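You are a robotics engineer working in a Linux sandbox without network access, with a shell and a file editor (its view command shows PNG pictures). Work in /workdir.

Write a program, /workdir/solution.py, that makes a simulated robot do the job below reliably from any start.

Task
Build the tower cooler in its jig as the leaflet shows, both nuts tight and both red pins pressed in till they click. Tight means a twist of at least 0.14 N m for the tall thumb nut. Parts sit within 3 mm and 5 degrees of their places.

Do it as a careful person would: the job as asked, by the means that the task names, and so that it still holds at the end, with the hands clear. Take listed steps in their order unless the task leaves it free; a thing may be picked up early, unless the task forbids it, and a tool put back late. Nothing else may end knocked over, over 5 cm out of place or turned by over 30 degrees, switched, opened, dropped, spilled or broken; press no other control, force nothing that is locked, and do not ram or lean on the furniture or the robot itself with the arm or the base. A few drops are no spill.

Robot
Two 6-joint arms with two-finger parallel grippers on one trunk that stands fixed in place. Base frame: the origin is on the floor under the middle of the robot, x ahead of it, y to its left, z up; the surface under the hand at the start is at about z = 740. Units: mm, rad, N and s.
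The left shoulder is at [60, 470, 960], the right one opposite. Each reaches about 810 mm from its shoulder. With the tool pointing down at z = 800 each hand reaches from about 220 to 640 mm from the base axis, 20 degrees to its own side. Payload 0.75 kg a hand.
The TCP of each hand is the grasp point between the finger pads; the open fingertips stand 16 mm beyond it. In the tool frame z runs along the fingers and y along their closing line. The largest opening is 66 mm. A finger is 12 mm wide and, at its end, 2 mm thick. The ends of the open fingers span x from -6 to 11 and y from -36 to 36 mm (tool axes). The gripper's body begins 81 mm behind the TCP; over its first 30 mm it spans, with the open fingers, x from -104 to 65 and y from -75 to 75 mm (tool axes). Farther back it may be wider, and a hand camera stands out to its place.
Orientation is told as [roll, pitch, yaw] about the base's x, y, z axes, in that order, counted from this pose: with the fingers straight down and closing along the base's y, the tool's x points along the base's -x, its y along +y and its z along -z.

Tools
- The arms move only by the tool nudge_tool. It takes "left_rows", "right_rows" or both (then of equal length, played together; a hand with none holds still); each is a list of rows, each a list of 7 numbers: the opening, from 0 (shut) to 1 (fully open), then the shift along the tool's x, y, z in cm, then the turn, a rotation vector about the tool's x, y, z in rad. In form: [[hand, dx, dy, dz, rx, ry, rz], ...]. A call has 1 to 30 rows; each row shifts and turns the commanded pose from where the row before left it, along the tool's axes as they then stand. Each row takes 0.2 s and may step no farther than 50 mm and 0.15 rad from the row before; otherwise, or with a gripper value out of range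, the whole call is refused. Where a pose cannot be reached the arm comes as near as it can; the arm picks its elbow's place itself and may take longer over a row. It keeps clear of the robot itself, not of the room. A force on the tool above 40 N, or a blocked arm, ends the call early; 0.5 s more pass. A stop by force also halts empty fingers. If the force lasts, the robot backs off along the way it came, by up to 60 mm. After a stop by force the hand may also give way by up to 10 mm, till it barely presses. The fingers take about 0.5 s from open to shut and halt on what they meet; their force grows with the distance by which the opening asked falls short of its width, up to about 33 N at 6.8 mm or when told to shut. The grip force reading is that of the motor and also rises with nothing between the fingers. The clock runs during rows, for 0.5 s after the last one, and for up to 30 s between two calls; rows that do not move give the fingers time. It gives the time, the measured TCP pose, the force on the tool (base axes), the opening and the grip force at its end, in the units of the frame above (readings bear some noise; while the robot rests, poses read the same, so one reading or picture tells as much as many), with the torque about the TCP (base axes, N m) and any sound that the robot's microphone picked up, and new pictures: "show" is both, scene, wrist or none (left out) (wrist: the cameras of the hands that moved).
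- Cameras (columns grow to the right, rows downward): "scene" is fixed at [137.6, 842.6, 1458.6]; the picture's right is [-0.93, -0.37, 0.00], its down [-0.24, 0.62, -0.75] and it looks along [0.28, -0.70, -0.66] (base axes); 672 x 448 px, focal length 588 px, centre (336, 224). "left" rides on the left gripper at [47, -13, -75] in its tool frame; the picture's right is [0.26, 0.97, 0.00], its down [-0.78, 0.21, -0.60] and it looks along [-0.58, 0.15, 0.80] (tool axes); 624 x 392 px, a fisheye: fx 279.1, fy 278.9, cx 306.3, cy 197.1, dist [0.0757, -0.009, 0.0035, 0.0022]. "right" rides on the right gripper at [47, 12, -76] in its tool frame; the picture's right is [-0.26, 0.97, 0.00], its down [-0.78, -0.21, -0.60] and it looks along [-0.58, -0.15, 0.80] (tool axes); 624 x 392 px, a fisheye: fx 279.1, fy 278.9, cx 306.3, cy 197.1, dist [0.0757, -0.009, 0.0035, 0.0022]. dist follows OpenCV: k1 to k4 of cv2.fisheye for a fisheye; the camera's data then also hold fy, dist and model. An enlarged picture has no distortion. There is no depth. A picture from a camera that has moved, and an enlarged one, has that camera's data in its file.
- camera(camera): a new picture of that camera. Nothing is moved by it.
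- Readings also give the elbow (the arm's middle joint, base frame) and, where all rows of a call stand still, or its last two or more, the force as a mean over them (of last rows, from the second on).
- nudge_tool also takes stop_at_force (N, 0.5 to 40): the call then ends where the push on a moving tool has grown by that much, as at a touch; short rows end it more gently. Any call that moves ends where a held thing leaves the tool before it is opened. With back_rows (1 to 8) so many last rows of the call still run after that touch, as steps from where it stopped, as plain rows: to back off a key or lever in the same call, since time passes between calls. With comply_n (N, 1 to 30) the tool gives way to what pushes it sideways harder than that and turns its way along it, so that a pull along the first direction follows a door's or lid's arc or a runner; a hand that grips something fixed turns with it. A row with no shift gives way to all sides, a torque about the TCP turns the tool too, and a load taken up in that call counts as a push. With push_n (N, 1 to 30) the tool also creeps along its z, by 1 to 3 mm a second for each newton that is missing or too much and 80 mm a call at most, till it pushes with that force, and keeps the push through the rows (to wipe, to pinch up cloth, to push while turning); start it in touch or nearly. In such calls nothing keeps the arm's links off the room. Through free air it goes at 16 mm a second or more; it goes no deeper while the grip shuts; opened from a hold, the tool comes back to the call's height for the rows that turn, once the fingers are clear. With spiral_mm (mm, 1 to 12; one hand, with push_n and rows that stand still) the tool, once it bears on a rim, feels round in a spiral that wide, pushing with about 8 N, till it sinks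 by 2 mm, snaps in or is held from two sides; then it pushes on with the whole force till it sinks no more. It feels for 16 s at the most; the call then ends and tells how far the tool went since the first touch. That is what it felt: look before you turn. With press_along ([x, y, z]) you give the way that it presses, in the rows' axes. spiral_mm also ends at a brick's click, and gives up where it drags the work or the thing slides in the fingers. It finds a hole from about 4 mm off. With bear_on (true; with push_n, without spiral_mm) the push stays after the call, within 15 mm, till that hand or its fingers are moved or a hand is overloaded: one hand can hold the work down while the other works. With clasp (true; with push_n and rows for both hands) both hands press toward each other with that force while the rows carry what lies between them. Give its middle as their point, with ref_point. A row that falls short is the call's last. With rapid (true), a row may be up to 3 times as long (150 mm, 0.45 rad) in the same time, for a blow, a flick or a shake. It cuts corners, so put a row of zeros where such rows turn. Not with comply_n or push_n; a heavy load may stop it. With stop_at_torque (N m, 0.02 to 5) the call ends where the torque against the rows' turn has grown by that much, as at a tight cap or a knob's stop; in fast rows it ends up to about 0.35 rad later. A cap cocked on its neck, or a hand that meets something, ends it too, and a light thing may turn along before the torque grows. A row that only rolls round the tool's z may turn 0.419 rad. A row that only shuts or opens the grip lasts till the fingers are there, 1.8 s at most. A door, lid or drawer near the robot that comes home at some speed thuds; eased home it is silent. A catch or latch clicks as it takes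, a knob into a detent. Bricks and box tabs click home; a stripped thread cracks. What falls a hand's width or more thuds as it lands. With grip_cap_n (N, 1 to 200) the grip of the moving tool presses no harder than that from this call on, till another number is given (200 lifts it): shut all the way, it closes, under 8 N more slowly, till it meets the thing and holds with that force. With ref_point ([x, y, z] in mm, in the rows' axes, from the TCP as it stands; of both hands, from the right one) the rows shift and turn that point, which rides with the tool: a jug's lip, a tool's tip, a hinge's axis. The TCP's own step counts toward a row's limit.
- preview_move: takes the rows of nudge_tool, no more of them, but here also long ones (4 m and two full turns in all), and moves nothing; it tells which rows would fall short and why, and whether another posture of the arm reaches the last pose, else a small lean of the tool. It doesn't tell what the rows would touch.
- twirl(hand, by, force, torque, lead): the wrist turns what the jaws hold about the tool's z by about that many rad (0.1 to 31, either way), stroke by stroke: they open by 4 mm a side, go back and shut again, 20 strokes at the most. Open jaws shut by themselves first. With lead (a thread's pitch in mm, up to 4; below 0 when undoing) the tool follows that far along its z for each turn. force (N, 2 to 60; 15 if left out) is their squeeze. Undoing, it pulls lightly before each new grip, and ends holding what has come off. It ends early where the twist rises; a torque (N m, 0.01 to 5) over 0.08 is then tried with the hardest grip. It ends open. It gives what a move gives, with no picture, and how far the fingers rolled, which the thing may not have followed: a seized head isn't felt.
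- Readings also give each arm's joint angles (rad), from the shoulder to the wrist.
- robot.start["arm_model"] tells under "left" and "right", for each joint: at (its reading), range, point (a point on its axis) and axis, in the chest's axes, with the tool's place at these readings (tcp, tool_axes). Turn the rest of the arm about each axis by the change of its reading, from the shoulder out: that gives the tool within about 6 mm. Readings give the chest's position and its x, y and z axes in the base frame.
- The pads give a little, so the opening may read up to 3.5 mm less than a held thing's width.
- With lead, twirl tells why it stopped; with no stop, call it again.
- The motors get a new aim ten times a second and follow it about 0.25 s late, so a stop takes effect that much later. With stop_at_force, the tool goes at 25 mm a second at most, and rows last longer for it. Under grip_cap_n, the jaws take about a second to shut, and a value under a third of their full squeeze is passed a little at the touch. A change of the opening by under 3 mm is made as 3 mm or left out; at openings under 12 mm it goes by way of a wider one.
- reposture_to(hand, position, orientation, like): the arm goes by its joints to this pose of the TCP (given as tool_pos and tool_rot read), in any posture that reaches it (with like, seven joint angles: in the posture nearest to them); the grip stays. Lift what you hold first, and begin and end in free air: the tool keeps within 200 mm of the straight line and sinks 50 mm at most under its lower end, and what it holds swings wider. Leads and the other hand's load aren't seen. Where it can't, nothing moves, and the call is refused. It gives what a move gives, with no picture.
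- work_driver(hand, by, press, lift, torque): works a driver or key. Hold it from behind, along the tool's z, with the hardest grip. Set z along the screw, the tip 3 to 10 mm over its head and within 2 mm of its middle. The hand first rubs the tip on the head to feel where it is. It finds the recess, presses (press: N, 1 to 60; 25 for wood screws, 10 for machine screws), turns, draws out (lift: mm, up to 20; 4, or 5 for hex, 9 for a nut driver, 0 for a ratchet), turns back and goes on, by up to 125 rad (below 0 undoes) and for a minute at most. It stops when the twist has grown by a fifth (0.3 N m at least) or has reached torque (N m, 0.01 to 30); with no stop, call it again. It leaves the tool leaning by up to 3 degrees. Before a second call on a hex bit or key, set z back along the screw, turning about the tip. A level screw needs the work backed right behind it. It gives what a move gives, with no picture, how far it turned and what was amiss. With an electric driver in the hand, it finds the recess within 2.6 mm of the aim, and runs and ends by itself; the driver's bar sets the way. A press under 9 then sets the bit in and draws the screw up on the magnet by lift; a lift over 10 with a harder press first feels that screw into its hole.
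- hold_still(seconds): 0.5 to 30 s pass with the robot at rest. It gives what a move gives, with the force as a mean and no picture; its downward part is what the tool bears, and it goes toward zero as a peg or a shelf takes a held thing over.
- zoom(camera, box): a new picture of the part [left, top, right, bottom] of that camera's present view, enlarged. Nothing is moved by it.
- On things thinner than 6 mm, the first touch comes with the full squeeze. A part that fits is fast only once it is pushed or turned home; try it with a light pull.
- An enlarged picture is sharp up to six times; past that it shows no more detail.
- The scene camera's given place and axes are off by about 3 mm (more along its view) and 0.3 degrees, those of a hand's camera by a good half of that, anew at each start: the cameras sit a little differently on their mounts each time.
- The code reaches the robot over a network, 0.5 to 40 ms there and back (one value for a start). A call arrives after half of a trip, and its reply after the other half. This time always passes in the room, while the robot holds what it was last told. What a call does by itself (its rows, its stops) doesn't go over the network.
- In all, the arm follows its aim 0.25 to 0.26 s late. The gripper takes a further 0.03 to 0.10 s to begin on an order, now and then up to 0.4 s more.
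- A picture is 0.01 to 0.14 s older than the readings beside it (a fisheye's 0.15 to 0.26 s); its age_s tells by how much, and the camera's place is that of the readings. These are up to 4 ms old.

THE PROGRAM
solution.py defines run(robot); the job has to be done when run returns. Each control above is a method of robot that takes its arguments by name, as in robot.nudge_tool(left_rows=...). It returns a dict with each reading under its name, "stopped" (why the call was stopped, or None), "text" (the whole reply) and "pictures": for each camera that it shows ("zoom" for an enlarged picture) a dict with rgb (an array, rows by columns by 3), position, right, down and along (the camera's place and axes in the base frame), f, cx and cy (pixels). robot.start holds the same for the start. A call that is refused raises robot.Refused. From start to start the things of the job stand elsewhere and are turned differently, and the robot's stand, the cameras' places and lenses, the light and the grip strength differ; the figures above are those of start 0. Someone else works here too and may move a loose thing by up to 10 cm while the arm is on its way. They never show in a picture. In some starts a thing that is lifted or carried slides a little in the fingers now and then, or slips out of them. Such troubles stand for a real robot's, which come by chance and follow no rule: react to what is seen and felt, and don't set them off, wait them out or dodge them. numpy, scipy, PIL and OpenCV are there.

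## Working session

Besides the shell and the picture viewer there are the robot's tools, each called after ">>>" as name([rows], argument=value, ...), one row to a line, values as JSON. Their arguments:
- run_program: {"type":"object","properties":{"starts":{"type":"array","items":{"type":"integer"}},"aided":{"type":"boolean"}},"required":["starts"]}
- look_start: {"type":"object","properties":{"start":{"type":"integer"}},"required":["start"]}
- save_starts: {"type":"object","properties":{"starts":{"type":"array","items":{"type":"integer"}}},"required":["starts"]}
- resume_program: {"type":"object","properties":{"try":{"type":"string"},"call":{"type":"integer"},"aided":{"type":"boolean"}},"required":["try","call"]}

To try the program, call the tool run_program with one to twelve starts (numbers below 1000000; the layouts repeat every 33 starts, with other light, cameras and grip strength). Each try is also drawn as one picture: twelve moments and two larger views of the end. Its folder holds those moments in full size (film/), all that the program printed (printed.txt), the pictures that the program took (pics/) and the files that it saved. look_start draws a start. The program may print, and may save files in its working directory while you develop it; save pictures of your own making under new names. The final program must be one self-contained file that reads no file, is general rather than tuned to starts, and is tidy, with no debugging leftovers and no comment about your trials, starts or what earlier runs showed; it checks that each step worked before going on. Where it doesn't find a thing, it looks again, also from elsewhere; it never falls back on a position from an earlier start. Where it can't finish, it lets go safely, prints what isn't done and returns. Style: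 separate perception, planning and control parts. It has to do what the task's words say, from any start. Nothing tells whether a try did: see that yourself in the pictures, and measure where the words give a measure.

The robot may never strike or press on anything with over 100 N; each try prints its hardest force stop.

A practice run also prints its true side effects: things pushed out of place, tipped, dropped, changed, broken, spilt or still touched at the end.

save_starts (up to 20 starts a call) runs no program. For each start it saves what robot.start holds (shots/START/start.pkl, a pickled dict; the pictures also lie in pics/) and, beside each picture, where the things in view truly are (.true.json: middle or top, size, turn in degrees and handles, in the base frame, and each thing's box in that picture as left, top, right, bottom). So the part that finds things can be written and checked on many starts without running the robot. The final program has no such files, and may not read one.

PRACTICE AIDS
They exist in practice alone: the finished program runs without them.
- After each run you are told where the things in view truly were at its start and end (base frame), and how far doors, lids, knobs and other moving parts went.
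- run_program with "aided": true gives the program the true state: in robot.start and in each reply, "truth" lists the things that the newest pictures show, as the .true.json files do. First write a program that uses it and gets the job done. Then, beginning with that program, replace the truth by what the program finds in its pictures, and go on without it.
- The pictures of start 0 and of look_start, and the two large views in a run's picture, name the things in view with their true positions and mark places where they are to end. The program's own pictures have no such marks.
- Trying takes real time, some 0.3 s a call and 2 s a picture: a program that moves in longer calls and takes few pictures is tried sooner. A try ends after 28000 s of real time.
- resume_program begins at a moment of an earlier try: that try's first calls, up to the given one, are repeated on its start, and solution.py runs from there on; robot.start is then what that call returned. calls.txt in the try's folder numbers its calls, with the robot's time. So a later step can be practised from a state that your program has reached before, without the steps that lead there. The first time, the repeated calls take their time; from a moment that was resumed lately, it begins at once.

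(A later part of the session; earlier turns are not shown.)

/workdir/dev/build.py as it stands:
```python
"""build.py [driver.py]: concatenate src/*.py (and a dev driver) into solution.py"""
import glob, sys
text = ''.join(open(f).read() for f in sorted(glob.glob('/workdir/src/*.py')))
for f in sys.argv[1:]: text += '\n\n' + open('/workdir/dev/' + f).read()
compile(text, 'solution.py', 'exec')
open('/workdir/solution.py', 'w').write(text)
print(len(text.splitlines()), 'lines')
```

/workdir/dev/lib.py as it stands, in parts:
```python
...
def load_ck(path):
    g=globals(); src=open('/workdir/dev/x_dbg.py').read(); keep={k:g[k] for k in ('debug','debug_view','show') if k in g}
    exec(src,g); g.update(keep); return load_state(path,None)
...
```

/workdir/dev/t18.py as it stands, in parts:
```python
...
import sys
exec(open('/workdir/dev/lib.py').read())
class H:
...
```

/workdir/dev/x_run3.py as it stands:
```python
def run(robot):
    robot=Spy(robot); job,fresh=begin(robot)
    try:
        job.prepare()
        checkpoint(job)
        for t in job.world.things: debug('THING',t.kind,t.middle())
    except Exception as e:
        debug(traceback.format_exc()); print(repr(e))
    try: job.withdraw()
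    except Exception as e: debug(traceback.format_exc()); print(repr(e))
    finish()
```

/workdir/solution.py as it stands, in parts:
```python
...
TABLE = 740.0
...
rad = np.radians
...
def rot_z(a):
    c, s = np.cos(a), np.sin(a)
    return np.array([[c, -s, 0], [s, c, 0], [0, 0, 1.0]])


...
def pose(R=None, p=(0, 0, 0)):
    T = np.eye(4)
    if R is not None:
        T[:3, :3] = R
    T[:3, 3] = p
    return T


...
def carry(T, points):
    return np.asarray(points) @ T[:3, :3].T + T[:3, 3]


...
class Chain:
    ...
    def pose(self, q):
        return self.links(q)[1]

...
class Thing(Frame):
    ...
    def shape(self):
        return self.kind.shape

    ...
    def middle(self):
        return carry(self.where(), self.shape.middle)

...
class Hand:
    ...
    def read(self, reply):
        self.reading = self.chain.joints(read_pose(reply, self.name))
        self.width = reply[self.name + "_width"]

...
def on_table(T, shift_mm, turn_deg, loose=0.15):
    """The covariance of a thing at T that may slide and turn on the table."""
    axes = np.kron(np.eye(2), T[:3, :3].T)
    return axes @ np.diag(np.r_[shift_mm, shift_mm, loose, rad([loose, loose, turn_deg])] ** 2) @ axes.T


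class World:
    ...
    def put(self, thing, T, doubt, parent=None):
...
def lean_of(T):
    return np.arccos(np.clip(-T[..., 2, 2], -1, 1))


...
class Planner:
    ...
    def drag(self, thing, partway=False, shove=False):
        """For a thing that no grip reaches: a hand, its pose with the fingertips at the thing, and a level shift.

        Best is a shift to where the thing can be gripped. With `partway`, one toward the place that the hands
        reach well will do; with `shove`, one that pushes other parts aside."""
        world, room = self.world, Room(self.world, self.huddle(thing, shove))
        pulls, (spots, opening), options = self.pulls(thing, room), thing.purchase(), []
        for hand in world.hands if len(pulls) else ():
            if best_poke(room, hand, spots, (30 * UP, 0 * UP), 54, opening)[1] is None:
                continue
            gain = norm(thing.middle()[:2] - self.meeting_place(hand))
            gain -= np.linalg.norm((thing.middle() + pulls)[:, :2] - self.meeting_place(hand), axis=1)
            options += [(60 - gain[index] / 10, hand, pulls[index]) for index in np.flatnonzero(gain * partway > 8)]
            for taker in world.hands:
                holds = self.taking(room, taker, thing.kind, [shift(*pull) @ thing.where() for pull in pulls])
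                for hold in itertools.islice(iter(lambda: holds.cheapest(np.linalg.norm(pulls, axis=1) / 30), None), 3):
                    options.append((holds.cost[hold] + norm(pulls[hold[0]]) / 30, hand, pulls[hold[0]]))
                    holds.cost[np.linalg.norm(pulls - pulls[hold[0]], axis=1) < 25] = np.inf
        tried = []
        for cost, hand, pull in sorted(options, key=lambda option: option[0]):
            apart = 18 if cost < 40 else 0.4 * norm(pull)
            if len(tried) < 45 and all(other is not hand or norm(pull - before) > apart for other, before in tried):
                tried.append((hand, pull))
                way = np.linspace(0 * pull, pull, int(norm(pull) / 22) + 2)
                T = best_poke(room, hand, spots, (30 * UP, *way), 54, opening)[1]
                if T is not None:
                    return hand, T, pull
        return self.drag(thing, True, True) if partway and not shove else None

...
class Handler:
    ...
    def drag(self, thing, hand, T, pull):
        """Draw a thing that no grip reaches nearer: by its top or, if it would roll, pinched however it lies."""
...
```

>>> run_program(starts=[7961,93520,37564,47174,8582,15450,13971,14449,4546,70192])

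```text
start 7961: the program ran to its end; ended at 967 s after 563 calls; force stops 0; side effects: none; picture: runs/045_start7961/film.png
truly, at the start (base frame, mm): grooved base middle [428.0, -306.0, 755.0], turned 55.0 degrees; u-shaped heat pipe middle [543.0, -350.0, 799.0], turned -90.0 degrees; u-shaped heat pipe middle [581.0, -350.0, 799.0], turned -90.0 degrees; u-shaped heat pipe middle [617.0, -350.0, 799.0], turned -90.0 degrees; clamp bridge middle [322.0, -191.0, 758.0], turned -180.0 degrees; copper fin pack middle [677.0, -117.0, 744.0], turned -87.0 degrees; copper fin pack middle [356.0, -52.0, 744.0], turned -73.0 degrees; aluminium fin pack middle [318.0, 155.0, 744.0], turned 96.0 degrees; aluminium fin pack middle [457.0, 278.0, 744.0], turned 32.0 degrees; aluminium fin pack middle [410.0, 147.0, 744.0], turned -75.0 degrees; aluminium fin pack middle [509.0, 143.0, 744.0], turned 82.0 degrees; aluminium fin pack middle [543.0, 11.0, 744.0], turned 91.0 degrees; top cover middle [625.0, 110.0, 748.0], turned 101.0 degrees; clip-on fan middle [385.0, -416.0, 781.0], turned 3.0 degrees; clip-on fan middle [396.0, -598.0, 781.0], turned 47.0 degrees; tall thumb nut middle [475.0, -29.0, 751.0], turned -126.0 degrees
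truly, at the end (base frame, mm): grooved base middle [510.0, -150.0, 763.0], turned -91.0 degrees; u-shaped heat pipe middle [510.0, -150.0, 811.0], turned 90.0 degrees; u-shaped heat pipe middle [526.0, -150.0, 811.0], turned 90.0 degrees; u-shaped heat pipe middle [494.0, -150.0, 811.0], turned -90.0 degrees; clamp bridge middle [510.0, -151.0, 770.0], turned 89.0 degrees; copper fin pack middle [618.0, -86.0, 744.0], turned -94.0 degrees; copper fin pack middle [510.0, -149.0, 792.0], turned 90.0 degrees; aluminium fin pack middle [318.0, 155.0, 744.0], turned 96.0 degrees; aluminium fin pack middle [457.0, 278.0, 744.0], turned 32.0 degrees; aluminium fin pack middle [410.0, 147.0, 744.0], turned -75.0 degrees; aluminium fin pack middle [509.0, 143.0, 744.0], turned 82.0 degrees; aluminium fin pack middle [338.0, 54.0, 744.0], turned 45.0 degrees; top cover middle [625.0, 110.0, 748.0], turned 101.0 degrees; clip-on fan middle [385.0, -416.0, 781.0], turned 3.0 degrees; clip-on fan middle [396.0, -598.0, 781.0], turned 47.0 degrees; tall thumb nut middle [566.0, -151.0, 784.0], turned -81.0 degrees
the nut is tight, with a twist of 0.25 N m
the nut is tight, with a twist of 0.20 N m
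the copper pack seems to be out of reach; trying again
the copper pack seems to be out of reach; trying again
the copper pack seems to be out of reach; trying again
the copper pack seems to be out of reach; trying again
the copper pack seems to be out of reach; trying again
the copper pack seems to be out of reach; trying again
the copper pack seems to be out of reach; trying again
the copper pack seems to be out of reach; trying again
the copper pack seems to be out of reach; trying again
the copper pack seems to be out of reach; trying again
Giving up: the copper pack seems to be out of reach
Not done: copper pack, aluminium pack, aluminium pack, aluminium pack, aluminium pack, aluminium pack, cover, fan, fan, red pin, red pin

start 93520: the program ran to its end; ended at 1669 s after 1228 calls; force stops 0; side effects: none; picture: runs/045_start93520/film.png
truly, at the start (base frame, mm): grooved base middle [414.0, -140.0, 755.0], turned 127.0 degrees; u-shaped heat pipe middle [543.0, -200.0, 799.0], turned -90.0 degrees; u-shaped heat pipe middle [581.0, -200.0, 799.0], turned -90.0 degrees; u-shaped heat pipe middle [617.0, -200.0, 799.0], turned -90.0 degrees; clamp bridge middle [527.0, -355.0, 758.0], turned -165.0 degrees; copper fin pack middle [769.0, 334.0, 744.0], turned -81.0 degrees; copper fin pack middle [345.0, 91.0, 744.0], turned -148.0 degrees; aluminium fin pack middle [432.0, 206.0, 744.0], turned -124.0 degrees; aluminium fin pack middle [516.0, 429.0, 744.0], turned -176.0 degrees; aluminium fin pack middle [381.0, 335.0, 744.0], turned 128.0 degrees; aluminium fin pack middle [338.0, -19.0, 744.0], turned 79.0 degrees; aluminium fin pack middle [588.0, 131.0, 744.0], turned 27.0 degrees; top cover middle [640.0, 327.0, 748.0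], turned 14.0 degrees; clip-on fan middle [319.0, -326.0, 781.0], turned 20.0 degrees; clip-on fan middle [438.0, -397.0, 781.0], turned 151.0 degrees; tall thumb nut middle [644.0, -362.0, 751.0], turned 34.0 degrees
truly, at the end (base frame, mm): grooved base middle [510.0, 0.0, 763.0], turned 90.0 degrees; u-shaped heat pipe middle [494.0, 0.0, 811.0], turned -90.0 degrees; u-shaped heat pipe middle [510.0, 0.0, 811.0], turned -90.0 degrees; u-shaped heat pipe middle [526.0, 0.0, 811.0], turned -90.0 degrees; clamp bridge middle [510.0, -1.0, 770.0], turned 90.0 degrees; copper fin pack middle [510.0, 0.0, 801.0], turned 90.0 degrees; copper fin pack middle [510.0, 0.0, 792.0], turned -90.0 degrees; aluminium fin pack middle [510.0, 0.0, 818.0], turned 90.0 degrees; aluminium fin pack middle [510.0, 0.0, 835.0], turned 90.0 degrees; aluminium fin pack middle [510.0, 0.0, 809.0], turned -90.0 degrees; aluminium fin pack middle [510.0, 0.0, 826.0], turned 90.0 degrees; aluminium fin pack middle [510.0, 0.0, 844.0], turned -90.0 degrees; top cover middle [510.0, 0.0, 856.0], turned -90.0 degrees; clip-on fan middle [486.0, 0.0, 837.0], turned -90.0 degrees; clip-on fan middle [534.0, -1.0, 837.0], turned 90.0 degrees; tall thumb nut middle [454.0, 0.0, 784.0], turned 170.0 degrees
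the base would not go into its seat; trying again
the nut is tight, with a twist of 0.24 N m
the nut is tight, with a twist of 0.30 N m
the copper pack slipped out of the left hand; trying again
the aluminium pack would not go into its seat; trying again
the red pin would not go into its seat; trying again
the red pin is not where it was; trying again
the pin has clicked
the pin has clicked
The cooler is built.

start 37564: the program ran to its end; ended at 1189 s after 922 calls; force stops 0; side effects: none; picture: runs/045_start37564/film.png
truly, at the start (base frame, mm): grooved base middle [335.0, -121.0, 755.0], turned -169.0 degrees; u-shaped heat pipe middle [493.0, -200.0, 799.0], turned -90.0 degrees; u-shaped heat pipe middle [531.0, -200.0, 799.0], turned -90.0 degrees; u-shaped heat pipe middle [567.0, -200.0, 799.0], turned -90.0 degrees; clamp bridge middle [413.0, -287.0, 758.0], turned 165.0 degrees; copper fin pack middle [563.0, 140.0, 744.0], turned 96.0 degrees; copper fin pack middle [303.0, 220.0, 744.0], turned -179.0 degrees; aluminium fin pack middle [346.0, 418.0, 744.0], turned 177.0 degrees; aluminium fin pack middle [319.0, 98.0, 744.0], turned 129.0 degrees; aluminium fin pack middle [484.0, 336.0, 744.0], turned -63.0 degrees; aluminium fin pack middle [557.0, -94.0, 744.0], turned -169.0 degrees; aluminium fin pack middle [436.0, 173.0, 744.0], turned 148.0 degrees; top cover middle [616.0, 384.0, 748.0], turned 77.0 degrees; clip-on fan middle [317.0, -481.0, 781.0], turned 70.0 degrees; clip-on fan middle [625.0, -303.0, 781.0], turned -37.0 degrees; tall thumb nut middle [319.0, -225.0, 751.0], turned -25.0 degrees
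truly, at the end (base frame, mm): grooved base middle [460.0, 0.0, 763.0], turned 90.0 degrees; u-shaped heat pipe middle [444.0, 0.0, 811.0], turned -90.0 degrees; u-shaped heat pipe middle [460.0, 0.0, 811.0], turned -90.0 degrees; u-shaped heat pipe middle [476.0, 0.0, 811.0], turned -90.0 degrees; clamp bridge middle [460.0, 0.0, 770.0], turned 89.0 degrees; copper fin pack middle [460.0, 0.0, 801.0], turned 90.0 degrees; copper fin pack middle [460.0, 0.0, 792.0], turned -90.0 degrees; aluminium fin pack middle [461.0, 0.0, 809.0], turned -90.0 degrees; aluminium fin pack middle [460.0, 0.0, 826.0], turned -90.0 degrees; aluminium fin pack middle [461.0, 0.0, 818.0], turned 90.0 degrees; aluminium fin pack middle [460.0, 0.0, 844.0], turned -90.0 degrees; aluminium fin pack middle [460.0, 1.0, 835.0], turned 90.0 degrees; top cover middle [460.0, 0.0, 856.0], turned -90.0 degrees; clip-on fan middle [436.0, 0.0, 837.0], turned -90.0 degrees; clip-on fan middle [485.0, 0.0, 837.0], turned 90.0 degrees; tall thumb nut middle [516.0, 0.0, 784.0], turned -83.0 degrees
the nut is tight, with a twist of 0.26 N m
the nut is tight, with a twist of 0.26 N m
the pin has clicked
the red pin lies otherwise than it seemed; trying again
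the pin has clicked
The cooler is built.

start 47174: the program ran to its end; ended at 1167 s after 914 calls; force stops 0; side effects: none; picture: runs/045_start47174/film.png
truly, at the start (base frame, mm): grooved base middle [448.0, -198.0, 755.0], turned 113.0 degrees; u-shaped heat pipe middle [493.0, -50.0, 799.0], turned -90.0 degrees; u-shaped heat pipe middle [531.0, -50.0, 799.0], turned -90.0 degrees; u-shaped heat pipe middle [567.0, -50.0, 799.0], turned -90.0 degrees; clamp bridge middle [329.0, 4.0, 758.0], turned -46.0 degrees; copper fin pack middle [485.0, 414.0, 744.0], turned 59.0 degrees; copper fin pack middle [315.0, 299.0, 744.0], turned 176.0 degrees; aluminium fin pack middle [366.0, 577.0, 744.0], turned -59.0 degrees; aluminium fin pack middle [300.0, 118.0, 744.0], turned -165.0 degrees; aluminium fin pack middle [340.0, 438.0, 744.0], turned 96.0 degrees; aluminium fin pack middle [719.0, 407.0, 744.0], turned 37.0 degrees; aluminium fin pack middle [617.0, 206.0, 744.0], turned -137.0 degrees; top cover middle [463.0, 304.0, 748.0], turned 156.0 degrees; clip-on fan middle [412.0, -94.0, 781.0], turned 2.0 degrees; clip-on fan middle [402.0, -357.0, 781.0], turned -130.0 degrees; tall thumb nut middle [322.0, -335.0, 751.0], turned 82.0 degrees
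truly, at the end (base frame, mm): grooved base middle [460.0, 150.0, 763.0], turned -91.0 degrees; u-shaped heat pipe middle [476.0, 150.0, 811.0], turned -90.0 degrees; u-shaped heat pipe middle [460.0, 150.0, 811.0], turned -90.0 degrees; u-shaped heat pipe middle [444.0, 150.0, 811.0], turned -90.0 degrees; clamp bridge middle [460.0, 151.0, 770.0], turned 90.0 degrees; copper fin pack middle [460.0, 151.0, 792.0], turned -90.0 degrees; copper fin pack middle [460.0, 150.0, 801.0], turned -91.0 degrees; aluminium fin pack middle [460.0, 150.0, 809.0], turned 89.0 degrees; aluminium fin pack middle [460.0, 151.0, 818.0], turned 90.0 degrees; aluminium fin pack middle [460.0, 151.0, 826.0], turned 90.0 degrees; aluminium fin pack middle [460.0, 151.0, 835.0], turned -90.0 degrees; aluminium fin pack middle [460.0, 151.0, 844.0], turned 90.0 degrees; top cover middle [460.0, 151.0, 856.0], turned 90.0 degrees; clip-on fan middle [485.0, 150.0, 837.0], turned 90.0 degrees; clip-on fan middle [435.0, 151.0, 837.0], turned -91.0 degrees; tall thumb nut middle [404.0, 151.0, 784.0], turned -148.0 degrees
the nut is tight, with a twist of 0.21 N m
the nut is tight, with a twist of 0.24 N m
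the pin has clicked
the pin has clicked
The cooler is built.

start 8582: the program ran to its end; ended at 1145 s after 867 calls; force stops 0; side effects: none; picture: runs/045_start8582/film.png
truly, at the start (base frame, mm): grooved base middle [338.0, -171.0, 755.0], turned -3.0 degrees; u-shaped heat pipe middle [493.0, -250.0, 799.0], turned -90.0 degrees; u-shaped heat pipe middle [531.0, -250.0, 799.0], turned -90.0 degrees; u-shaped heat pipe middle [567.0, -250.0, 799.0], turned -90.0 degrees; clamp bridge middle [390.0, -284.0, 758.0], turned -89.0 degrees; copper fin pack middle [485.0, 380.0, 744.0], turned 174.0 degrees; copper fin pack middle [299.0, 70.0, 744.0], turned -83.0 degrees; aluminium fin pack middle [336.0, 239.0, 744.0], turned 143.0 degrees; aluminium fin pack middle [301.0, -30.0, 744.0], turned -173.0 degrees; aluminium fin pack middle [482.0, 263.0, 744.0], turned 35.0 degrees; aluminium fin pack middle [378.0, 123.0, 744.0], turned 99.0 degrees; aluminium fin pack middle [610.0, -46.0, 744.0], turned -104.0 degrees; top cover middle [599.0, 92.0, 748.0], turned -35.0 degrees; clip-on fan middle [430.0, -360.0, 781.0], turned -5.0 degrees; clip-on fan middle [752.0, -409.0, 781.0], turned 141.0 degrees; tall thumb nut middle [317.0, -433.0, 751.0], turned -31.0 degrees
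truly, at the end (base frame, mm): grooved base middle [460.0, -50.0, 763.0], turned -90.0 degrees; u-shaped heat pipe middle [476.0, -50.0, 811.0], turned 90.0 degrees; u-shaped heat pipe middle [444.0, -50.0, 811.0], turned -90.0 degrees; u-shaped heat pipe middle [460.0, -50.0, 811.0], turned -90.0 degrees; clamp bridge middle [460.0, -51.0, 770.0], turned 90.0 degrees; copper fin pack middle [460.0, -50.0, 801.0], turned -90.0 degrees; copper fin pack middle [460.0, -50.0, 792.0], turned -90.0 degrees; aluminium fin pack middle [460.0, -50.0, 818.0], turned -90.0 degrees; aluminium fin pack middle [460.0, -50.0, 809.0], turned 90.0 degrees; aluminium fin pack middle [460.0, -50.0, 826.0], turned 90.0 degrees; aluminium fin pack middle [460.0, -50.0, 835.0], turned 90.0 degrees; aluminium fin pack middle [460.0, -50.0, 844.0], turned -90.0 degrees; top cover middle [459.0, -51.0, 856.0], turned -90.0 degrees; clip-on fan middle [484.0, -51.0, 837.0], turned 90.0 degrees; clip-on fan middle [435.0, -51.0, 837.0], turned -90.0 degrees; tall thumb nut middle [404.0, -50.0, 784.0], turned -150.0 degrees
the nut is tight, with a twist of 0.23 N m
the nut is tight, with a twist of 0.23 N m
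the copper pack is not where it was; trying again
the pin has clicked
the pin has clicked
The cooler is built.

start 15450: the program ran to its end; ended at 1330 s after 977 calls; force stops 0; side effects: none; picture: runs/045_start15450/film.png
truly, at the start (base frame, mm): grooved base middle [311.0, 44.0, 755.0], turned 101.0 degrees; u-shaped heat pipe middle [493.0, -200.0, 799.0], turned -90.0 degrees; u-shaped heat pipe middle [531.0, -200.0, 799.0], turned -90.0 degrees; u-shaped heat pipe middle [567.0, -200.0, 799.0], turned -90.0 degrees; clamp bridge middle [348.0, -139.0, 758.0], turned -108.0 degrees; copper fin pack middle [485.0, 370.0, 744.0], turned -53.0 degrees; copper fin pack middle [273.0, 144.0, 744.0], turned 32.0 degrees; aluminium fin pack middle [275.0, 360.0, 744.0], turned -30.0 degrees; aluminium fin pack middle [424.0, 143.0, 744.0], turned -84.0 degrees; aluminium fin pack middle [381.0, 337.0, 744.0], turned -75.0 degrees; aluminium fin pack middle [534.0, 225.0, 744.0], turned 86.0 degrees; aluminium fin pack middle [593.0, 427.0, 744.0], turned 73.0 degrees; top cover middle [545.0, 83.0, 748.0], turned -19.0 degrees; clip-on fan middle [583.0, -376.0, 781.0], turned 70.0 degrees; clip-on fan middle [457.0, -504.0, 781.0], turned -144.0 degrees; tall thumb nut middle [406.0, -372.0, 751.0], turned 110.0 degrees
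truly, at the end (base frame, mm): grooved base middle [460.0, 0.0, 763.0], turned 89.0 degrees; u-shaped heat pipe middle [444.0, 0.0, 811.0], turned -90.0 degrees; u-shaped heat pipe middle [460.0, 0.0, 811.0], turned -90.0 degrees; u-shaped heat pipe middle [476.0, 0.0, 811.0], turned -90.0 degrees; clamp bridge middle [460.0, 1.0, 770.0], turned -91.0 degrees; copper fin pack middle [460.0, 0.0, 792.0], turned 90.0 degrees; copper fin pack middle [460.0, 0.0, 801.0], turned 90.0 degrees; aluminium fin pack middle [460.0, 1.0, 809.0], turned 90.0 degrees; aluminium fin pack middle [461.0, 1.0, 844.0], turned -90.0 degrees; aluminium fin pack middle [460.0, 1.0, 818.0], turned 90.0 degrees; aluminium fin pack middle [461.0, 1.0, 835.0], turned 90.0 degrees; aluminium fin pack middle [460.0, 1.0, 826.0], turned -90.0 degrees; top cover middle [461.0, 1.0, 856.0], turned -90.0 degrees; clip-on fan middle [436.0, 0.0, 837.0], turned -90.0 degrees; clip-on fan middle [485.0, 0.0, 837.0], turned 90.0 degrees; tall thumb nut middle [404.0, 1.0, 784.0], turned 98.0 degrees
the heat pipe slipped out of the right hand; trying again
the nut is tight, with a twist of 0.27 N m
the nut is tight, with a twist of 0.28 N m
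the pin has clicked
the pin has clicked
The cooler is built.

start 13971: the program ran to its end; ended at 1186 s after 911 calls; force stops 0; side effects: none; picture: runs/045_start13971/film.png
truly, at the start (base frame, mm): grooved base middle [337.0, -151.0, 755.0], turned 117.0 degrees; u-shaped heat pipe middle [443.0, -200.0, 799.0], turned -90.0 degrees; u-shaped heat pipe middle [481.0, -200.0, 799.0], turned -90.0 degrees; u-shaped heat pipe middle [517.0, -200.0, 799.0], turned -90.0 degrees; clamp bridge middle [293.0, -235.0, 758.0], turned -88.0 degrees; copper fin pack middle [615.0, 425.0, 744.0], turned 78.0 degrees; copper fin pack middle [238.0, 226.0, 744.0], turned 112.0 degrees; aluminium fin pack middle [279.0, 441.0, 744.0], turned 79.0 degrees; aluminium fin pack middle [250.0, 56.0, 744.0], turned -149.0 degrees; aluminium fin pack middle [396.0, 280.0, 744.0], turned 15.0 degrees; aluminium fin pack middle [375.0, 179.0, 744.0], turned 12.0 degrees; aluminium fin pack middle [430.0, 417.0, 744.0], turned 127.0 degrees; top cover middle [687.0, 275.0, 748.0], turned 105.0 degrees; clip-on fan middle [335.0, -527.0, 781.0], turned 110.0 degrees; clip-on fan middle [252.0, -322.0, 781.0], turned 45.0 degrees; tall thumb nut middle [324.0, -369.0, 751.0], turned 107.0 degrees
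truly, at the end (base frame, mm): grooved base middle [410.0, 0.0, 763.0], turned -90.0 degrees; u-shaped heat pipe middle [394.0, 0.0, 811.0], turned -90.0 degrees; u-shaped heat pipe middle [410.0, 0.0, 811.0], turned -90.0 degrees; u-shaped heat pipe middle [426.0, 0.0, 811.0], turned -90.0 degrees; clamp bridge middle [410.0, -1.0, 770.0], turned 90.0 degrees; copper fin pack middle [410.0, 0.0, 792.0], turned -90.0 degrees; copper fin pack middle [410.0, 0.0, 801.0], turned -90.0 degrees; aluminium fin pack middle [411.0, 0.0, 844.0], turned 90.0 degrees; aluminium fin pack middle [411.0, 0.0, 835.0], turned -90.0 degrees; aluminium fin pack middle [410.0, 0.0, 809.0], turned 90.0 degrees; aluminium fin pack middle [411.0, 0.0, 826.0], turned 90.0 degrees; aluminium fin pack middle [410.0, 0.0, 818.0], turned -90.0 degrees; top cover middle [410.0, 0.0, 856.0], turned 90.0 degrees; clip-on fan middle [435.0, -1.0, 837.0], turned 90.0 degrees; clip-on fan middle [386.0, 0.0, 837.0], turned -90.0 degrees; tall thumb nut middle [354.0, 0.0, 784.0], turned -172.0 degrees
the nut is tight, with a twist of 0.19 N m
the nut is tight, with a twist of 0.18 N m
the pin has clicked
the pin has clicked
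The cooler is built.

start 14449: the program ran to its end; ended at 1201 s after 898 calls; force stops 0; side effects: none; picture: runs/045_start14449/film.png
truly, at the start (base frame, mm): grooved base middle [264.0, -2.0, 755.0], turned -38.0 degrees; u-shaped heat pipe middle [443.0, -200.0, 799.0], turned -90.0 degrees; u-shaped heat pipe middle [481.0, -200.0, 799.0], turned -90.0 degrees; u-shaped heat pipe middle [517.0, -200.0, 799.0], turned -90.0 degrees; clamp bridge middle [317.0, -181.0, 758.0], turned 146.0 degrees; copper fin pack middle [544.0, 106.0, 744.0], turned 28.0 degrees; copper fin pack middle [231.0, 209.0, 744.0], turned -27.0 degrees; aluminium fin pack middle [242.0, 344.0, 744.0], turned 140.0 degrees; aluminium fin pack middle [340.0, 132.0, 744.0], turned -111.0 degrees; aluminium fin pack middle [335.0, 276.0, 744.0], turned -87.0 degrees; aluminium fin pack middle [476.0, 223.0, 744.0], turned 125.0 degrees; aluminium fin pack middle [605.0, 258.0, 744.0], turned -57.0 degrees; top cover middle [437.0, 333.0, 748.0], turned 166.0 degrees; clip-on fan middle [410.0, -464.0, 781.0], turned 10.0 degrees; clip-on fan middle [404.0, -311.0, 781.0], turned -44.0 degrees; tall thumb nut middle [325.0, -341.0, 751.0], turned 87.0 degrees
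truly, at the end (base frame, mm): grooved base middle [410.0, 0.0, 763.0], turned 89.0 degrees; u-shaped heat pipe middle [393.0, 0.0, 811.0], turned -90.0 degrees; u-shaped heat pipe middle [409.0, 0.0, 811.0], turned -90.0 degrees; u-shaped heat pipe middle [425.0, 0.0, 811.0], turned -90.0 degrees; clamp bridge middle [410.0, -1.0, 770.0], turned -91.0 degrees; copper fin pack middle [410.0, 0.0, 801.0], turned -90.0 degrees; copper fin pack middle [410.0, 0.0, 792.0], turned 90.0 degrees; aluminium fin pack middle [409.0, 0.0, 818.0], turned -90.0 degrees; aluminium fin pack middle [410.0, 0.0, 809.0], turned 90.0 degrees; aluminium fin pack middle [409.0, 0.0, 835.0], turned 90.0 degrees; aluminium fin pack middle [409.0, 0.0, 826.0], turned -90.0 degrees; aluminium fin pack middle [409.0, 0.0, 844.0], turned -90.0 degrees; top cover middle [409.0, 0.0, 856.0], turned -90.0 degrees; clip-on fan middle [385.0, 0.0, 837.0], turned -90.0 degrees; clip-on fan middle [433.0, -1.0, 837.0], turned 90.0 degrees; tall thumb nut middle [354.0, 0.0, 784.0], turned 141.0 degrees
the nut is tight, with a twist of 0.25 N m
the nut is tight, with a twist of 0.28 N m
the copper pack slipped out of the left hand; trying again
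the aluminium pack slipped out of the left hand; trying again
the red pin slipped out of the right hand; trying again
the pin has clicked
the red pin is not where it was; trying again
the pin has clicked
The cooler is built.

start 4546: the program ran to its end; ended at 1424 s after 1079 calls; force stops 0; side effects: none; picture: runs/045_start4546/film.png
truly, at the start (base frame, mm): grooved base middle [444.0, -156.0, 755.0], turned -155.0 degrees; u-shaped heat pipe middle [543.0, -200.0, 799.0], turned -90.0 degrees; u-shaped heat pipe middle [581.0, -200.0, 799.0], turned -90.0 degrees; u-shaped heat pipe middle [617.0, -200.0, 799.0], turned -90.0 degrees; clamp bridge middle [417.0, -376.0, 758.0], turned 175.0 degrees; copper fin pack middle [476.0, 299.0, 744.0], turned 9.0 degrees; copper fin pack middle [361.0, 246.0, 744.0], turned -116.0 degrees; aluminium fin pack middle [356.0, 33.0, 744.0], turned 158.0 degrees; aluminium fin pack middle [369.0, 129.0, 744.0], turned -14.0 degrees; aluminium fin pack middle [335.0, 391.0, 744.0], turned 96.0 degrees; aluminium fin pack middle [625.0, 208.0, 744.0], turned -75.0 degrees; aluminium fin pack middle [639.0, 82.0, 744.0], turned 85.0 degrees; top cover middle [725.0, 317.0, 748.0], turned -46.0 degrees; clip-on fan middle [329.0, -377.0, 781.0], turned 123.0 degrees; clip-on fan middle [509.0, -434.0, 781.0], turned -100.0 degrees; tall thumb nut middle [487.0, -365.0, 751.0], turned -2.0 degrees
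truly, at the end (base frame, mm): grooved base middle [510.0, 0.0, 763.0], turned -90.0 degrees; u-shaped heat pipe middle [495.0, 0.0, 811.0], turned -90.0 degrees; u-shaped heat pipe middle [511.0, 0.0, 811.0], turned -90.0 degrees; u-shaped heat pipe middle [527.0, 0.0, 811.0], turned -90.0 degrees; clamp bridge middle [510.0, 0.0, 770.0], turned 90.0 degrees; copper fin pack middle [511.0, 1.0, 801.0], turned -90.0 degrees; copper fin pack middle [511.0, 1.0, 792.0], turned 90.0 degrees; aluminium fin pack middle [511.0, 1.0, 826.0], turned 90.0 degrees; aluminium fin pack middle [511.0, 1.0, 844.0], turned -90.0 degrees; aluminium fin pack middle [511.0, 1.0, 809.0], turned -90.0 degrees; aluminium fin pack middle [511.0, 1.0, 818.0], turned -90.0 degrees; aluminium fin pack middle [511.0, 1.0, 835.0], turned 90.0 degrees; top cover middle [512.0, 1.0, 856.0], turned -90.0 degrees; clip-on fan middle [536.0, 1.0, 837.0], turned 90.0 degrees; clip-on fan middle [487.0, 0.0, 837.0], turned -90.0 degrees; tall thumb nut middle [566.0, 0.0, 785.0], turned 152.0 degrees
the aluminium pack is not where it was; trying again
the nut is tight, with a twist of 0.30 N m
the nut is tight, with a twist of 0.73 N m
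the copper pack slipped out of the left hand; trying again
the pin has clicked
the pin has clicked
The cooler is built.

start 70192: the program ran to its end; ended at 1138 s after 879 calls; force stops 0; side effects: none; picture: runs/045_start70192/film.png
truly, at the start (base frame, mm): grooved base middle [289.0, -195.0, 755.0], turned -3.0 degrees; u-shaped heat pipe middle [493.0, -300.0, 799.0], turned -90.0 degrees; u-shaped heat pipe middle [531.0, -300.0, 799.0], turned -90.0 degrees; u-shaped heat pipe middle [567.0, -300.0, 799.0], turned -90.0 degrees; clamp bridge middle [315.0, -365.0, 758.0], turned 145.0 degrees; copper fin pack middle [438.0, 250.0, 744.0], turned -63.0 degrees; copper fin pack middle [349.0, 41.0, 744.0], turned 127.0 degrees; aluminium fin pack middle [321.0, 248.0, 744.0], turned 11.0 degrees; aluminium fin pack middle [650.0, 197.0, 744.0], turned 143.0 degrees; aluminium fin pack middle [583.0, 29.0, 744.0], turned 38.0 degrees; aluminium fin pack middle [480.0, 78.0, 744.0], turned 78.0 degrees; aluminium fin pack middle [617.0, -100.0, 744.0], turned 99.0 degrees; top cover middle [593.0, 351.0, 748.0], turned -63.0 degrees; clip-on fan middle [466.0, -579.0, 781.0], turned 67.0 degrees; clip-on fan middle [695.0, -503.0, 781.0], turned -107.0 degrees; tall thumb nut middle [403.0, -221.0, 751.0], turned -96.0 degrees
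truly, at the end (base frame, mm): grooved base middle [460.0, -100.0, 763.0], turned 90.0 degrees; u-shaped heat pipe middle [444.0, -100.0, 811.0], turned 90.0 degrees; u-shaped heat pipe middle [460.0, -100.0, 811.0], turned 90.0 degrees; u-shaped heat pipe middle [476.0, -100.0, 811.0], turned -90.0 degrees; clamp bridge middle [460.0, -100.0, 770.0], turned 89.0 degrees; copper fin pack middle [460.0, -100.0, 801.0], turned -90.0 degrees; copper fin pack middle [460.0, -100.0, 792.0], turned 90.0 degrees; aluminium fin pack middle [460.0, -100.0, 826.0], turned 90.0 degrees; aluminium fin pack middle [460.0, -101.0, 844.0], turned 90.0 degrees; aluminium fin pack middle [460.0, -100.0, 809.0], turned 90.0 degrees; aluminium fin pack middle [460.0, -100.0, 835.0], turned 90.0 degrees; aluminium fin pack middle [460.0, -100.0, 818.0], turned 90.0 degrees; top cover middle [461.0, -101.0, 856.0], turned -90.0 degrees; clip-on fan middle [485.0, -100.0, 837.0], turned 90.0 degrees; clip-on fan middle [436.0, -101.0, 837.0], turned -90.0 degrees; tall thumb nut middle [516.0, -100.0, 784.0], turned -83.0 degrees
the nut is tight, with a twist of 0.24 N m
the nut is tight, with a twist of 0.24 N m
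the pin has clicked
the pin has clicked
The cooler is built.
```

```bash
cd /workdir; cmp solution.py /tmp/final_045.py && echo same; ls runs/045_start7961 runs/045_start7961/film; python3 - <<'E'
from PIL import Image
import glob
ims=[]
for s in [93520,37564,47174,8582,15450,13971,14449,4546,70192]:
    fs=sorted(glob.glob(f'/workdir/runs/045_start{s}/film/*'))
    ims.append(fs)
print(ims[0], Image.open('/workdir/runs/045_start93520/film.png').size)
E
```

```text
same
runs/045_start7961:
calls.txt
film
film.png
pics
printed.txt
solution.py

runs/045_start7961/film:
00_0s.png
01_29s.png
02_83s.png
03_125s.png
04_177s.png
05_227s.png
06_314s.png
07_393s.png
08_544s.png
09_673s.png
10_911s.png
11_967s.png
['/workdir/runs/045_start93520/film/00_0s.png', '/workdir/runs/045_start93520/film/01_55s.png', '/workdir/runs/045_start93520/film/02_108s.png', '/workdir/runs/045_start93520/film/03_179s.png', '/workdir/runs/045_start93520/film/04_248s.png', '/workdir/runs/045_start93520/film/05_385s.png', '/workdir/runs/045_start93520/film/06_555s.png', '/workdir/runs/045_start93520/film/07_800s.png', '/workdir/runs/045_start93520/film/08_934s.png', '/workdir/runs/045_start93520/film/09_1174s.png', '/workdir/runs/045_start93520/film/10_1378s.png', '/workdir/runs/045_start93520/film/11_1669s.png'] (1280, 1000)
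```

View /workdir/runs/045_start7961/film.png

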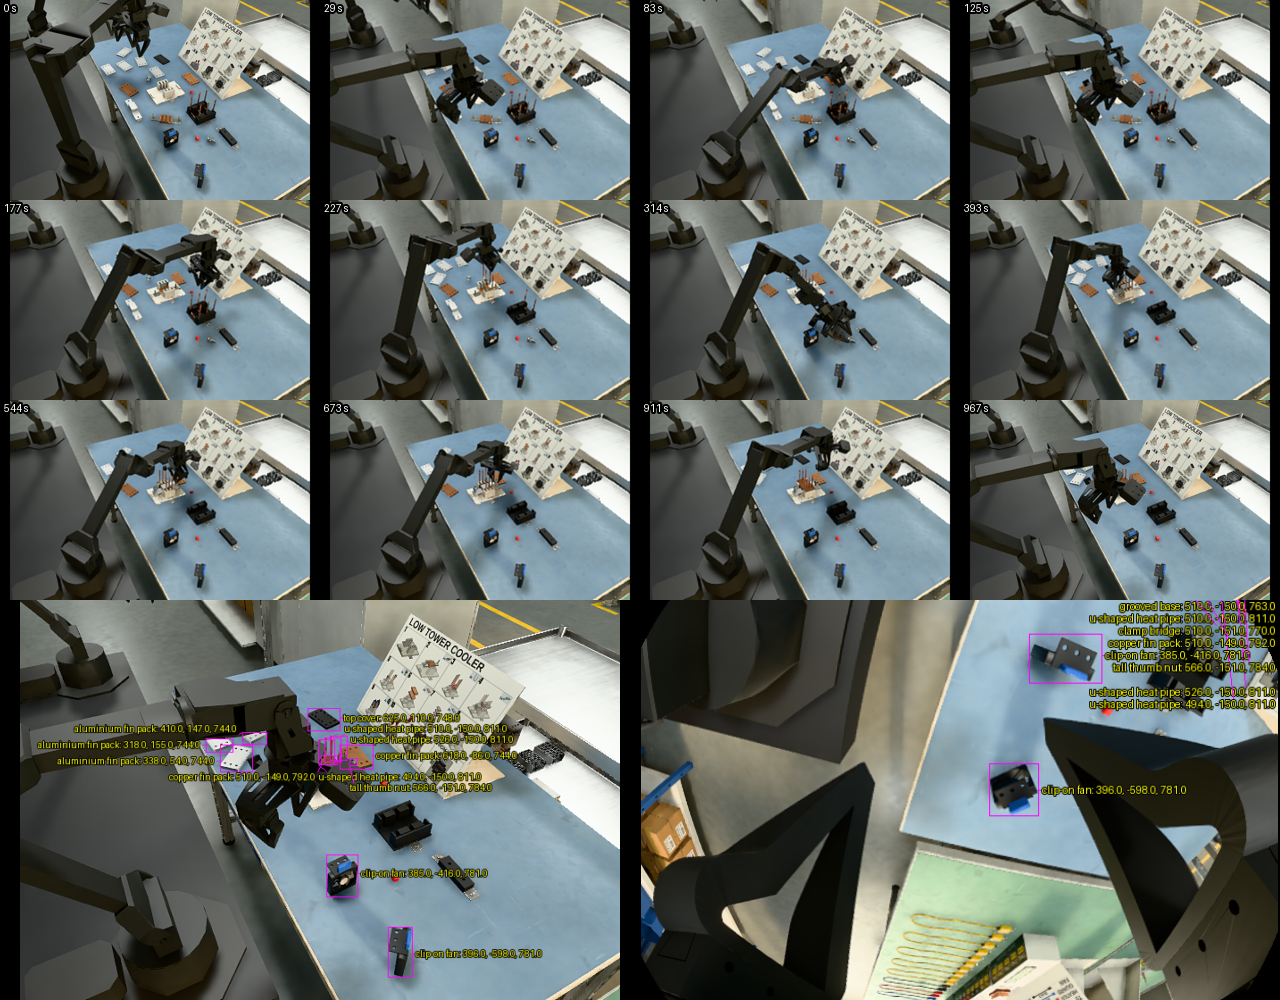

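```bash
cd /workdir; python3 - <<'E'
from PIL import Image, ImageDraw
import glob, json, numpy as np
jigs={93520:(510,0),37564:(460,0),47174:(460,150),8582:(460,-50),15450:(460,0),13971:(410,0),14449:(410,0),4546:(510,0),70192:(460,-100)}
M=Image.new('RGB',(1260,1050))
for i,(s,(x,y)) in enumerate(jigs.items()):
    fs=sorted(glob.glob(f'/workdir/runs/045_start{s}/pics/*.png'),key=lambda f:int(f.split('/')[-1].split('_')[0]))
    im=Image.open(fs[-1]).convert('RGB'); print(s,fs[-1].split('/')[-1],im.size)
    im.thumbnail((420,350)); M.paste(im,(420*(i%3),350*(i//3))); ImageDraw.Draw(M).text((420*(i%3)+4,350*(i//3)+4),str(s),fill='yellow')
M.save('v/ends.png')
E
ls runs | grep "_start\(8\|41\|74\|107\|140\|173\|206\)$" | tail -5; for d in $(ls -d runs/*_start{8,41,74,107,140,173,206} 2>/dev/null | tail -4); do echo $d; tail -1 $d/printed.txt; grep -a "DRAG\|RESCUE" $d/log.txt 2>/dev/null| cut -c1-130 | head -8; done
```

```text
93520 1289_zoom.png (624, 624)
37564 978_zoom.png (624, 624)
47174 971_zoom.png (624, 624)
8582 922_zoom.png (624, 624)
15450 1034_zoom.png (624, 624)
13971 967_zoom.png (624, 624)
14449 955_zoom.png (624, 624)
4546 1137_zoom.png (624, 624)
70192 933_zoom.png (624, 624)
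034_start140
034_start173
035_start140
035_start206
038_start140
runs/034_start173
the pin has clicked
[38 61] RESCUE copper pack [ 682.5  -119.06  744.21]
[38 61] DRAG copper pack [ 682.5  -119.06  744.21] right [-56.57  56.57   0.  ] 36.0
[54 103] RESCUE copper pack [619.91 -62.45 744.19]
[65 140] RESCUE copper pack [620.12 -61.79 744.17]
[65 140] DRAG copper pack [620.12 -61.79 744.17] right [-45.    77.94   0.  ] 32.0
runs/035_start140
the pin has clicked
[38 60] RESCUE copper pack [ 681.95 -121.6   744.21]
[38 60] DRAG copper pack [ 681.95 -121.6   744.21] right [-65.   112.58   0.  ] 36.0
[55 102] RESCUE copper pack [617.92 -15.29 744.19]
[73 140] RESCUE copper pack [618.01 -15.38 744.19]
[73 140] DRAG copper pack [618.01 -15.38 744.19] left [-86.6  50.    0. ] 48.0
[91 174] RESCUE copper pack [614.77 -12.57 744.19]
[91 174] DRAG copper pack [614.77 -12.57 744.19] left [-77.94  45.     0.  ] 44.0
runs/035_start206
the pin has clicked
[38 59] RESCUE copper pack [ 682.72 -122.6   744.2 ]
[38 59] DRAG copper pack [ 682.72 -122.6   744.2 ] right [-65.   112.58   0.  ] 36.0
[56 103] RESCUE copper pack [614.63 -14.89 744.18]
[77 143] RESCUE copper pack [614.76 -15.01 744.18]
[77 143] DRAG copper pack [614.76 -15.01 744.18] left [-77.94  45.     0.  ] 44.0
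runs/038_start140
the pin has clicked
[38 60] RESCUE copper pack [ 681.23 -122.28  744.21]
[38 60] DRAG copper pack [ 681.23 -122.28  744.21] right [-65.   112.58   0.  ] 36.0
[56 100] RESCUE copper pack [625.79 -27.39 744.19]
[74 137] RESCUE copper pack [625.89 -27.5  744.19]
[74 137] DRAG copper pack [625.89 -27.5  744.19] right [-90.   0.   0.] 44.0
[93 169] RESCUE copper pack [538.14 -30.16 744.2 ]
```

View /workdir/v/ends.png

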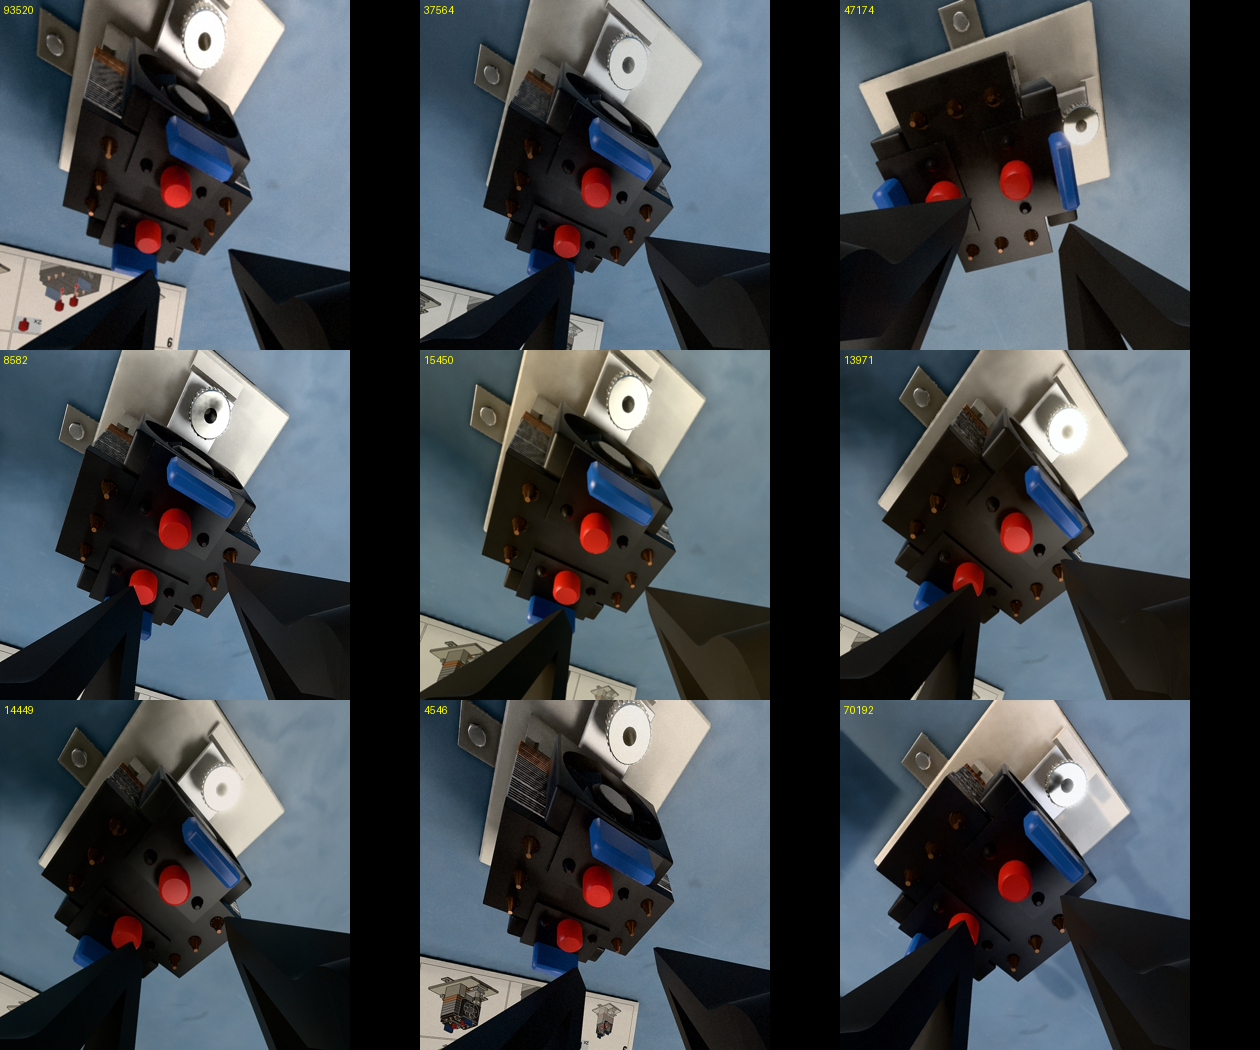

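```bash
cd /workdir; cp solution.py /tmp/keep.py; cat > /tmp/d18.py <<'E'
exec(open('/workdir/dev/lib.py').read())
import inspect
job=load_ck('/workdir/runs/038_start140/ck_00.pkl'); w=job.world; P=job.planner
cs=[t for t in w.things if 'copper' in str(t.kind)]; al=[t for t in w.things if 'alumin' in str(t.kind)]
print([t.middle().round() for t in cs+al])
def place(t,x,y,yaw):
    W=pose(rot_z(rad(yaw)),(x,y,TABLE))@t.kind.rests[0]; W[:2,3]+=np.array((x,y))-carry(W,t.kind.shape.middle)[:2]; w.put(t,W,on_table(W,2,2))
for t,p in zip(cs,[(681,-121,-87),(358,-56,-73)]): place(t,*p)
for t,p in zip(al,[(320,151,96),(459,274,32),(412,143,-75),(511,139,82),(545,7,91)]): place(t,*p)
for x,y in [(681,-121),(679,-119),(683,-122)]:
    place(cs[0],x,y,-87); t=time.time(); d=P.drag(cs[0]); k='full'
    if not d: d=P.drag(cs[0],True); k='part'
    print(sys.argv[1],x,y,k,d and (d[0].name,np.degrees(lean_of(d[1])).round(),d[2].round()),'%.0fs'%(time.time()-t),flush=True)
E
head -12 dev/lib.py; python3 dev/build.py x_dbg.py x_run3.py >/dev/null; cp solution.py /tmp/dev_now.py; sed 's/apart = 18 if cost < 40 else 0.4 \* norm(pull)/apart = 18/' solution.py > /tmp/dev_old.py; cp /tmp/keep.py solution.py; for v in now old; do sed "s#/workdir/solution.py#/tmp/dev_$v.py#" dev/lib.py > /tmp/lib_$v.py; sed "s#/workdir/dev/lib.py#/tmp/lib_$v.py#" /tmp/d18.py > /tmp/d18_$v.py; (timeout 70 python3 /tmp/d18_$v.py $v 2>&1 | tail -5) & done; wait; cmp solution.py /tmp/final_045.py && echo kept
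```

```text
import glob, os, pickle, sys, time
os.environ['OPENBLAS_NUM_THREADS']='1'
for _f in sorted(glob.glob(os.environ.get('SRC','/workdir/src')+'/*.py')): exec(compile(open(_f).read(),_f,'exec'))
np.set_printoptions(precision=2,suppress=True,linewidth=200)
def mont(ims,n,fn,scale=1):
    H=max(i.shape[0] for i in ims); W=max(i.shape[1] for i in ims)
    ims=[np.pad(i,((0,H-i.shape[0]),(0,W-i.shape[1]),(0,0))) for i in ims]
    while len(ims)%n: ims.append(ims[0]*0)
    m=np.vstack([np.hstack(ims[i:i+n]) for i in range(0,len(ims),n)])
    if scale!=1: m=cv2.resize(m,None,fx=scale,fy=scale,interpolation=cv2.INTER_AREA if scale<1 else cv2.INTER_CUBIC)
    cv2.imwrite(fn,m[...,::-1])
def gam(im,g=0.6): return (255*(im/255.)**g).astype('u1')
[array([360., -57., 744.]), array([ 347., -340.,  744.]), array([414., 142., 744.]), array([424., -17., 744.]), array([514., 139., 744.]), array([460., 273., 744.]), array([323., 149., 744.])]
now 681 -121 full ('right', np.float64(36.0), array([-26., -15.,   0.])) 1s
now 679 -119 full ('right', np.float64(32.0), array([-26., -15.,   0.])) 1s
now 683 -122 full ('right', np.float64(36.0), array([-26., -15.,   0.])) 1s
[array([360., -57., 744.]), array([ 347., -340.,  744.]), array([414., 142., 744.]), array([424., -17., 744.]), array([514., 139., 744.]), array([460., 273., 744.]), array([323., 149., 744.])]
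old 681 -121 full ('right', np.float64(36.0), array([-26., -15.,   0.])) 1s
old 679 -119 full ('right', np.float64(32.0), array([-26., -15.,   0.])) 1s
old 683 -122 full ('right', np.float64(36.0), array([-26., -15.,   0.])) 1s
kept
```

```bash
cd /workdir; sed -i 's/for x,y in \[(681,-121),(679,-119),(683,-122)\]:/for x,y in [(681,-121),(660,-132),(650,-125),(635,-105),(621,-90)]:/' /tmp/d18.py; for v in src src_042; do (SRC=/workdir/$v timeout 80 python3 /tmp/d18.py $v 2>&1 | tail -5) & done; wait; cmp solution.py /tmp/final_045.py && echo kept
```

```text
src_042 681 -121 full ('right', np.float64(36.0), array([-26., -15.,   0.])) 0s
src_042 660 -132 full ('right', np.float64(28.0), array([-14., -14.,   0.])) 0s
src_042 650 -125 full ('right', np.float64(28.0), array([ -5., -19.,   0.])) 1s
src_042 635 -105 full ('right', np.float64(28.0), array([ -5., -19.,   0.])) 6s
src_042 621 -90 full ('right', np.float64(28.0), array([ 10., -17.,   0.])) 12s
src 681 -121 full ('right', np.float64(36.0), array([-26., -15.,   0.])) 1s
src 660 -132 full ('right', np.float64(28.0), array([-14., -14.,   0.])) 0s
src 650 -125 full ('right', np.float64(28.0), array([ -5., -19.,   0.])) 1s
src 635 -105 full ('right', np.float64(28.0), array([ -5., -19.,   0.])) 6s
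src 621 -90 full ('right', np.float64(28.0), array([ 10., -17.,   0.])) 12s
kept
```

```bash
cd /workdir; cmp solution.py runs/045_start70192/solution.py && echo "identical to the tested program"; grep -nE "open\(|pickle|truth|debug|\.load\(|imread|imwrite" solution.py | head; grep -nE "^(import|from) " solution.py
```

```text
identical to the tested program
2479:                        for point, area in finder.riddles(kind) if self.is_open(point)]
2481:    def is_open(self, point):
2518:            if merit < 0.5 or not self.is_open(carry(W, kind.shape.middle)):
9:import itertools
11:import cv2
12:import numpy as np
13:from scipy.optimize import linear_sum_assignment
14:from scipy.spatial import ConvexHull
15:from scipy.spatial.transform import Rotation
```

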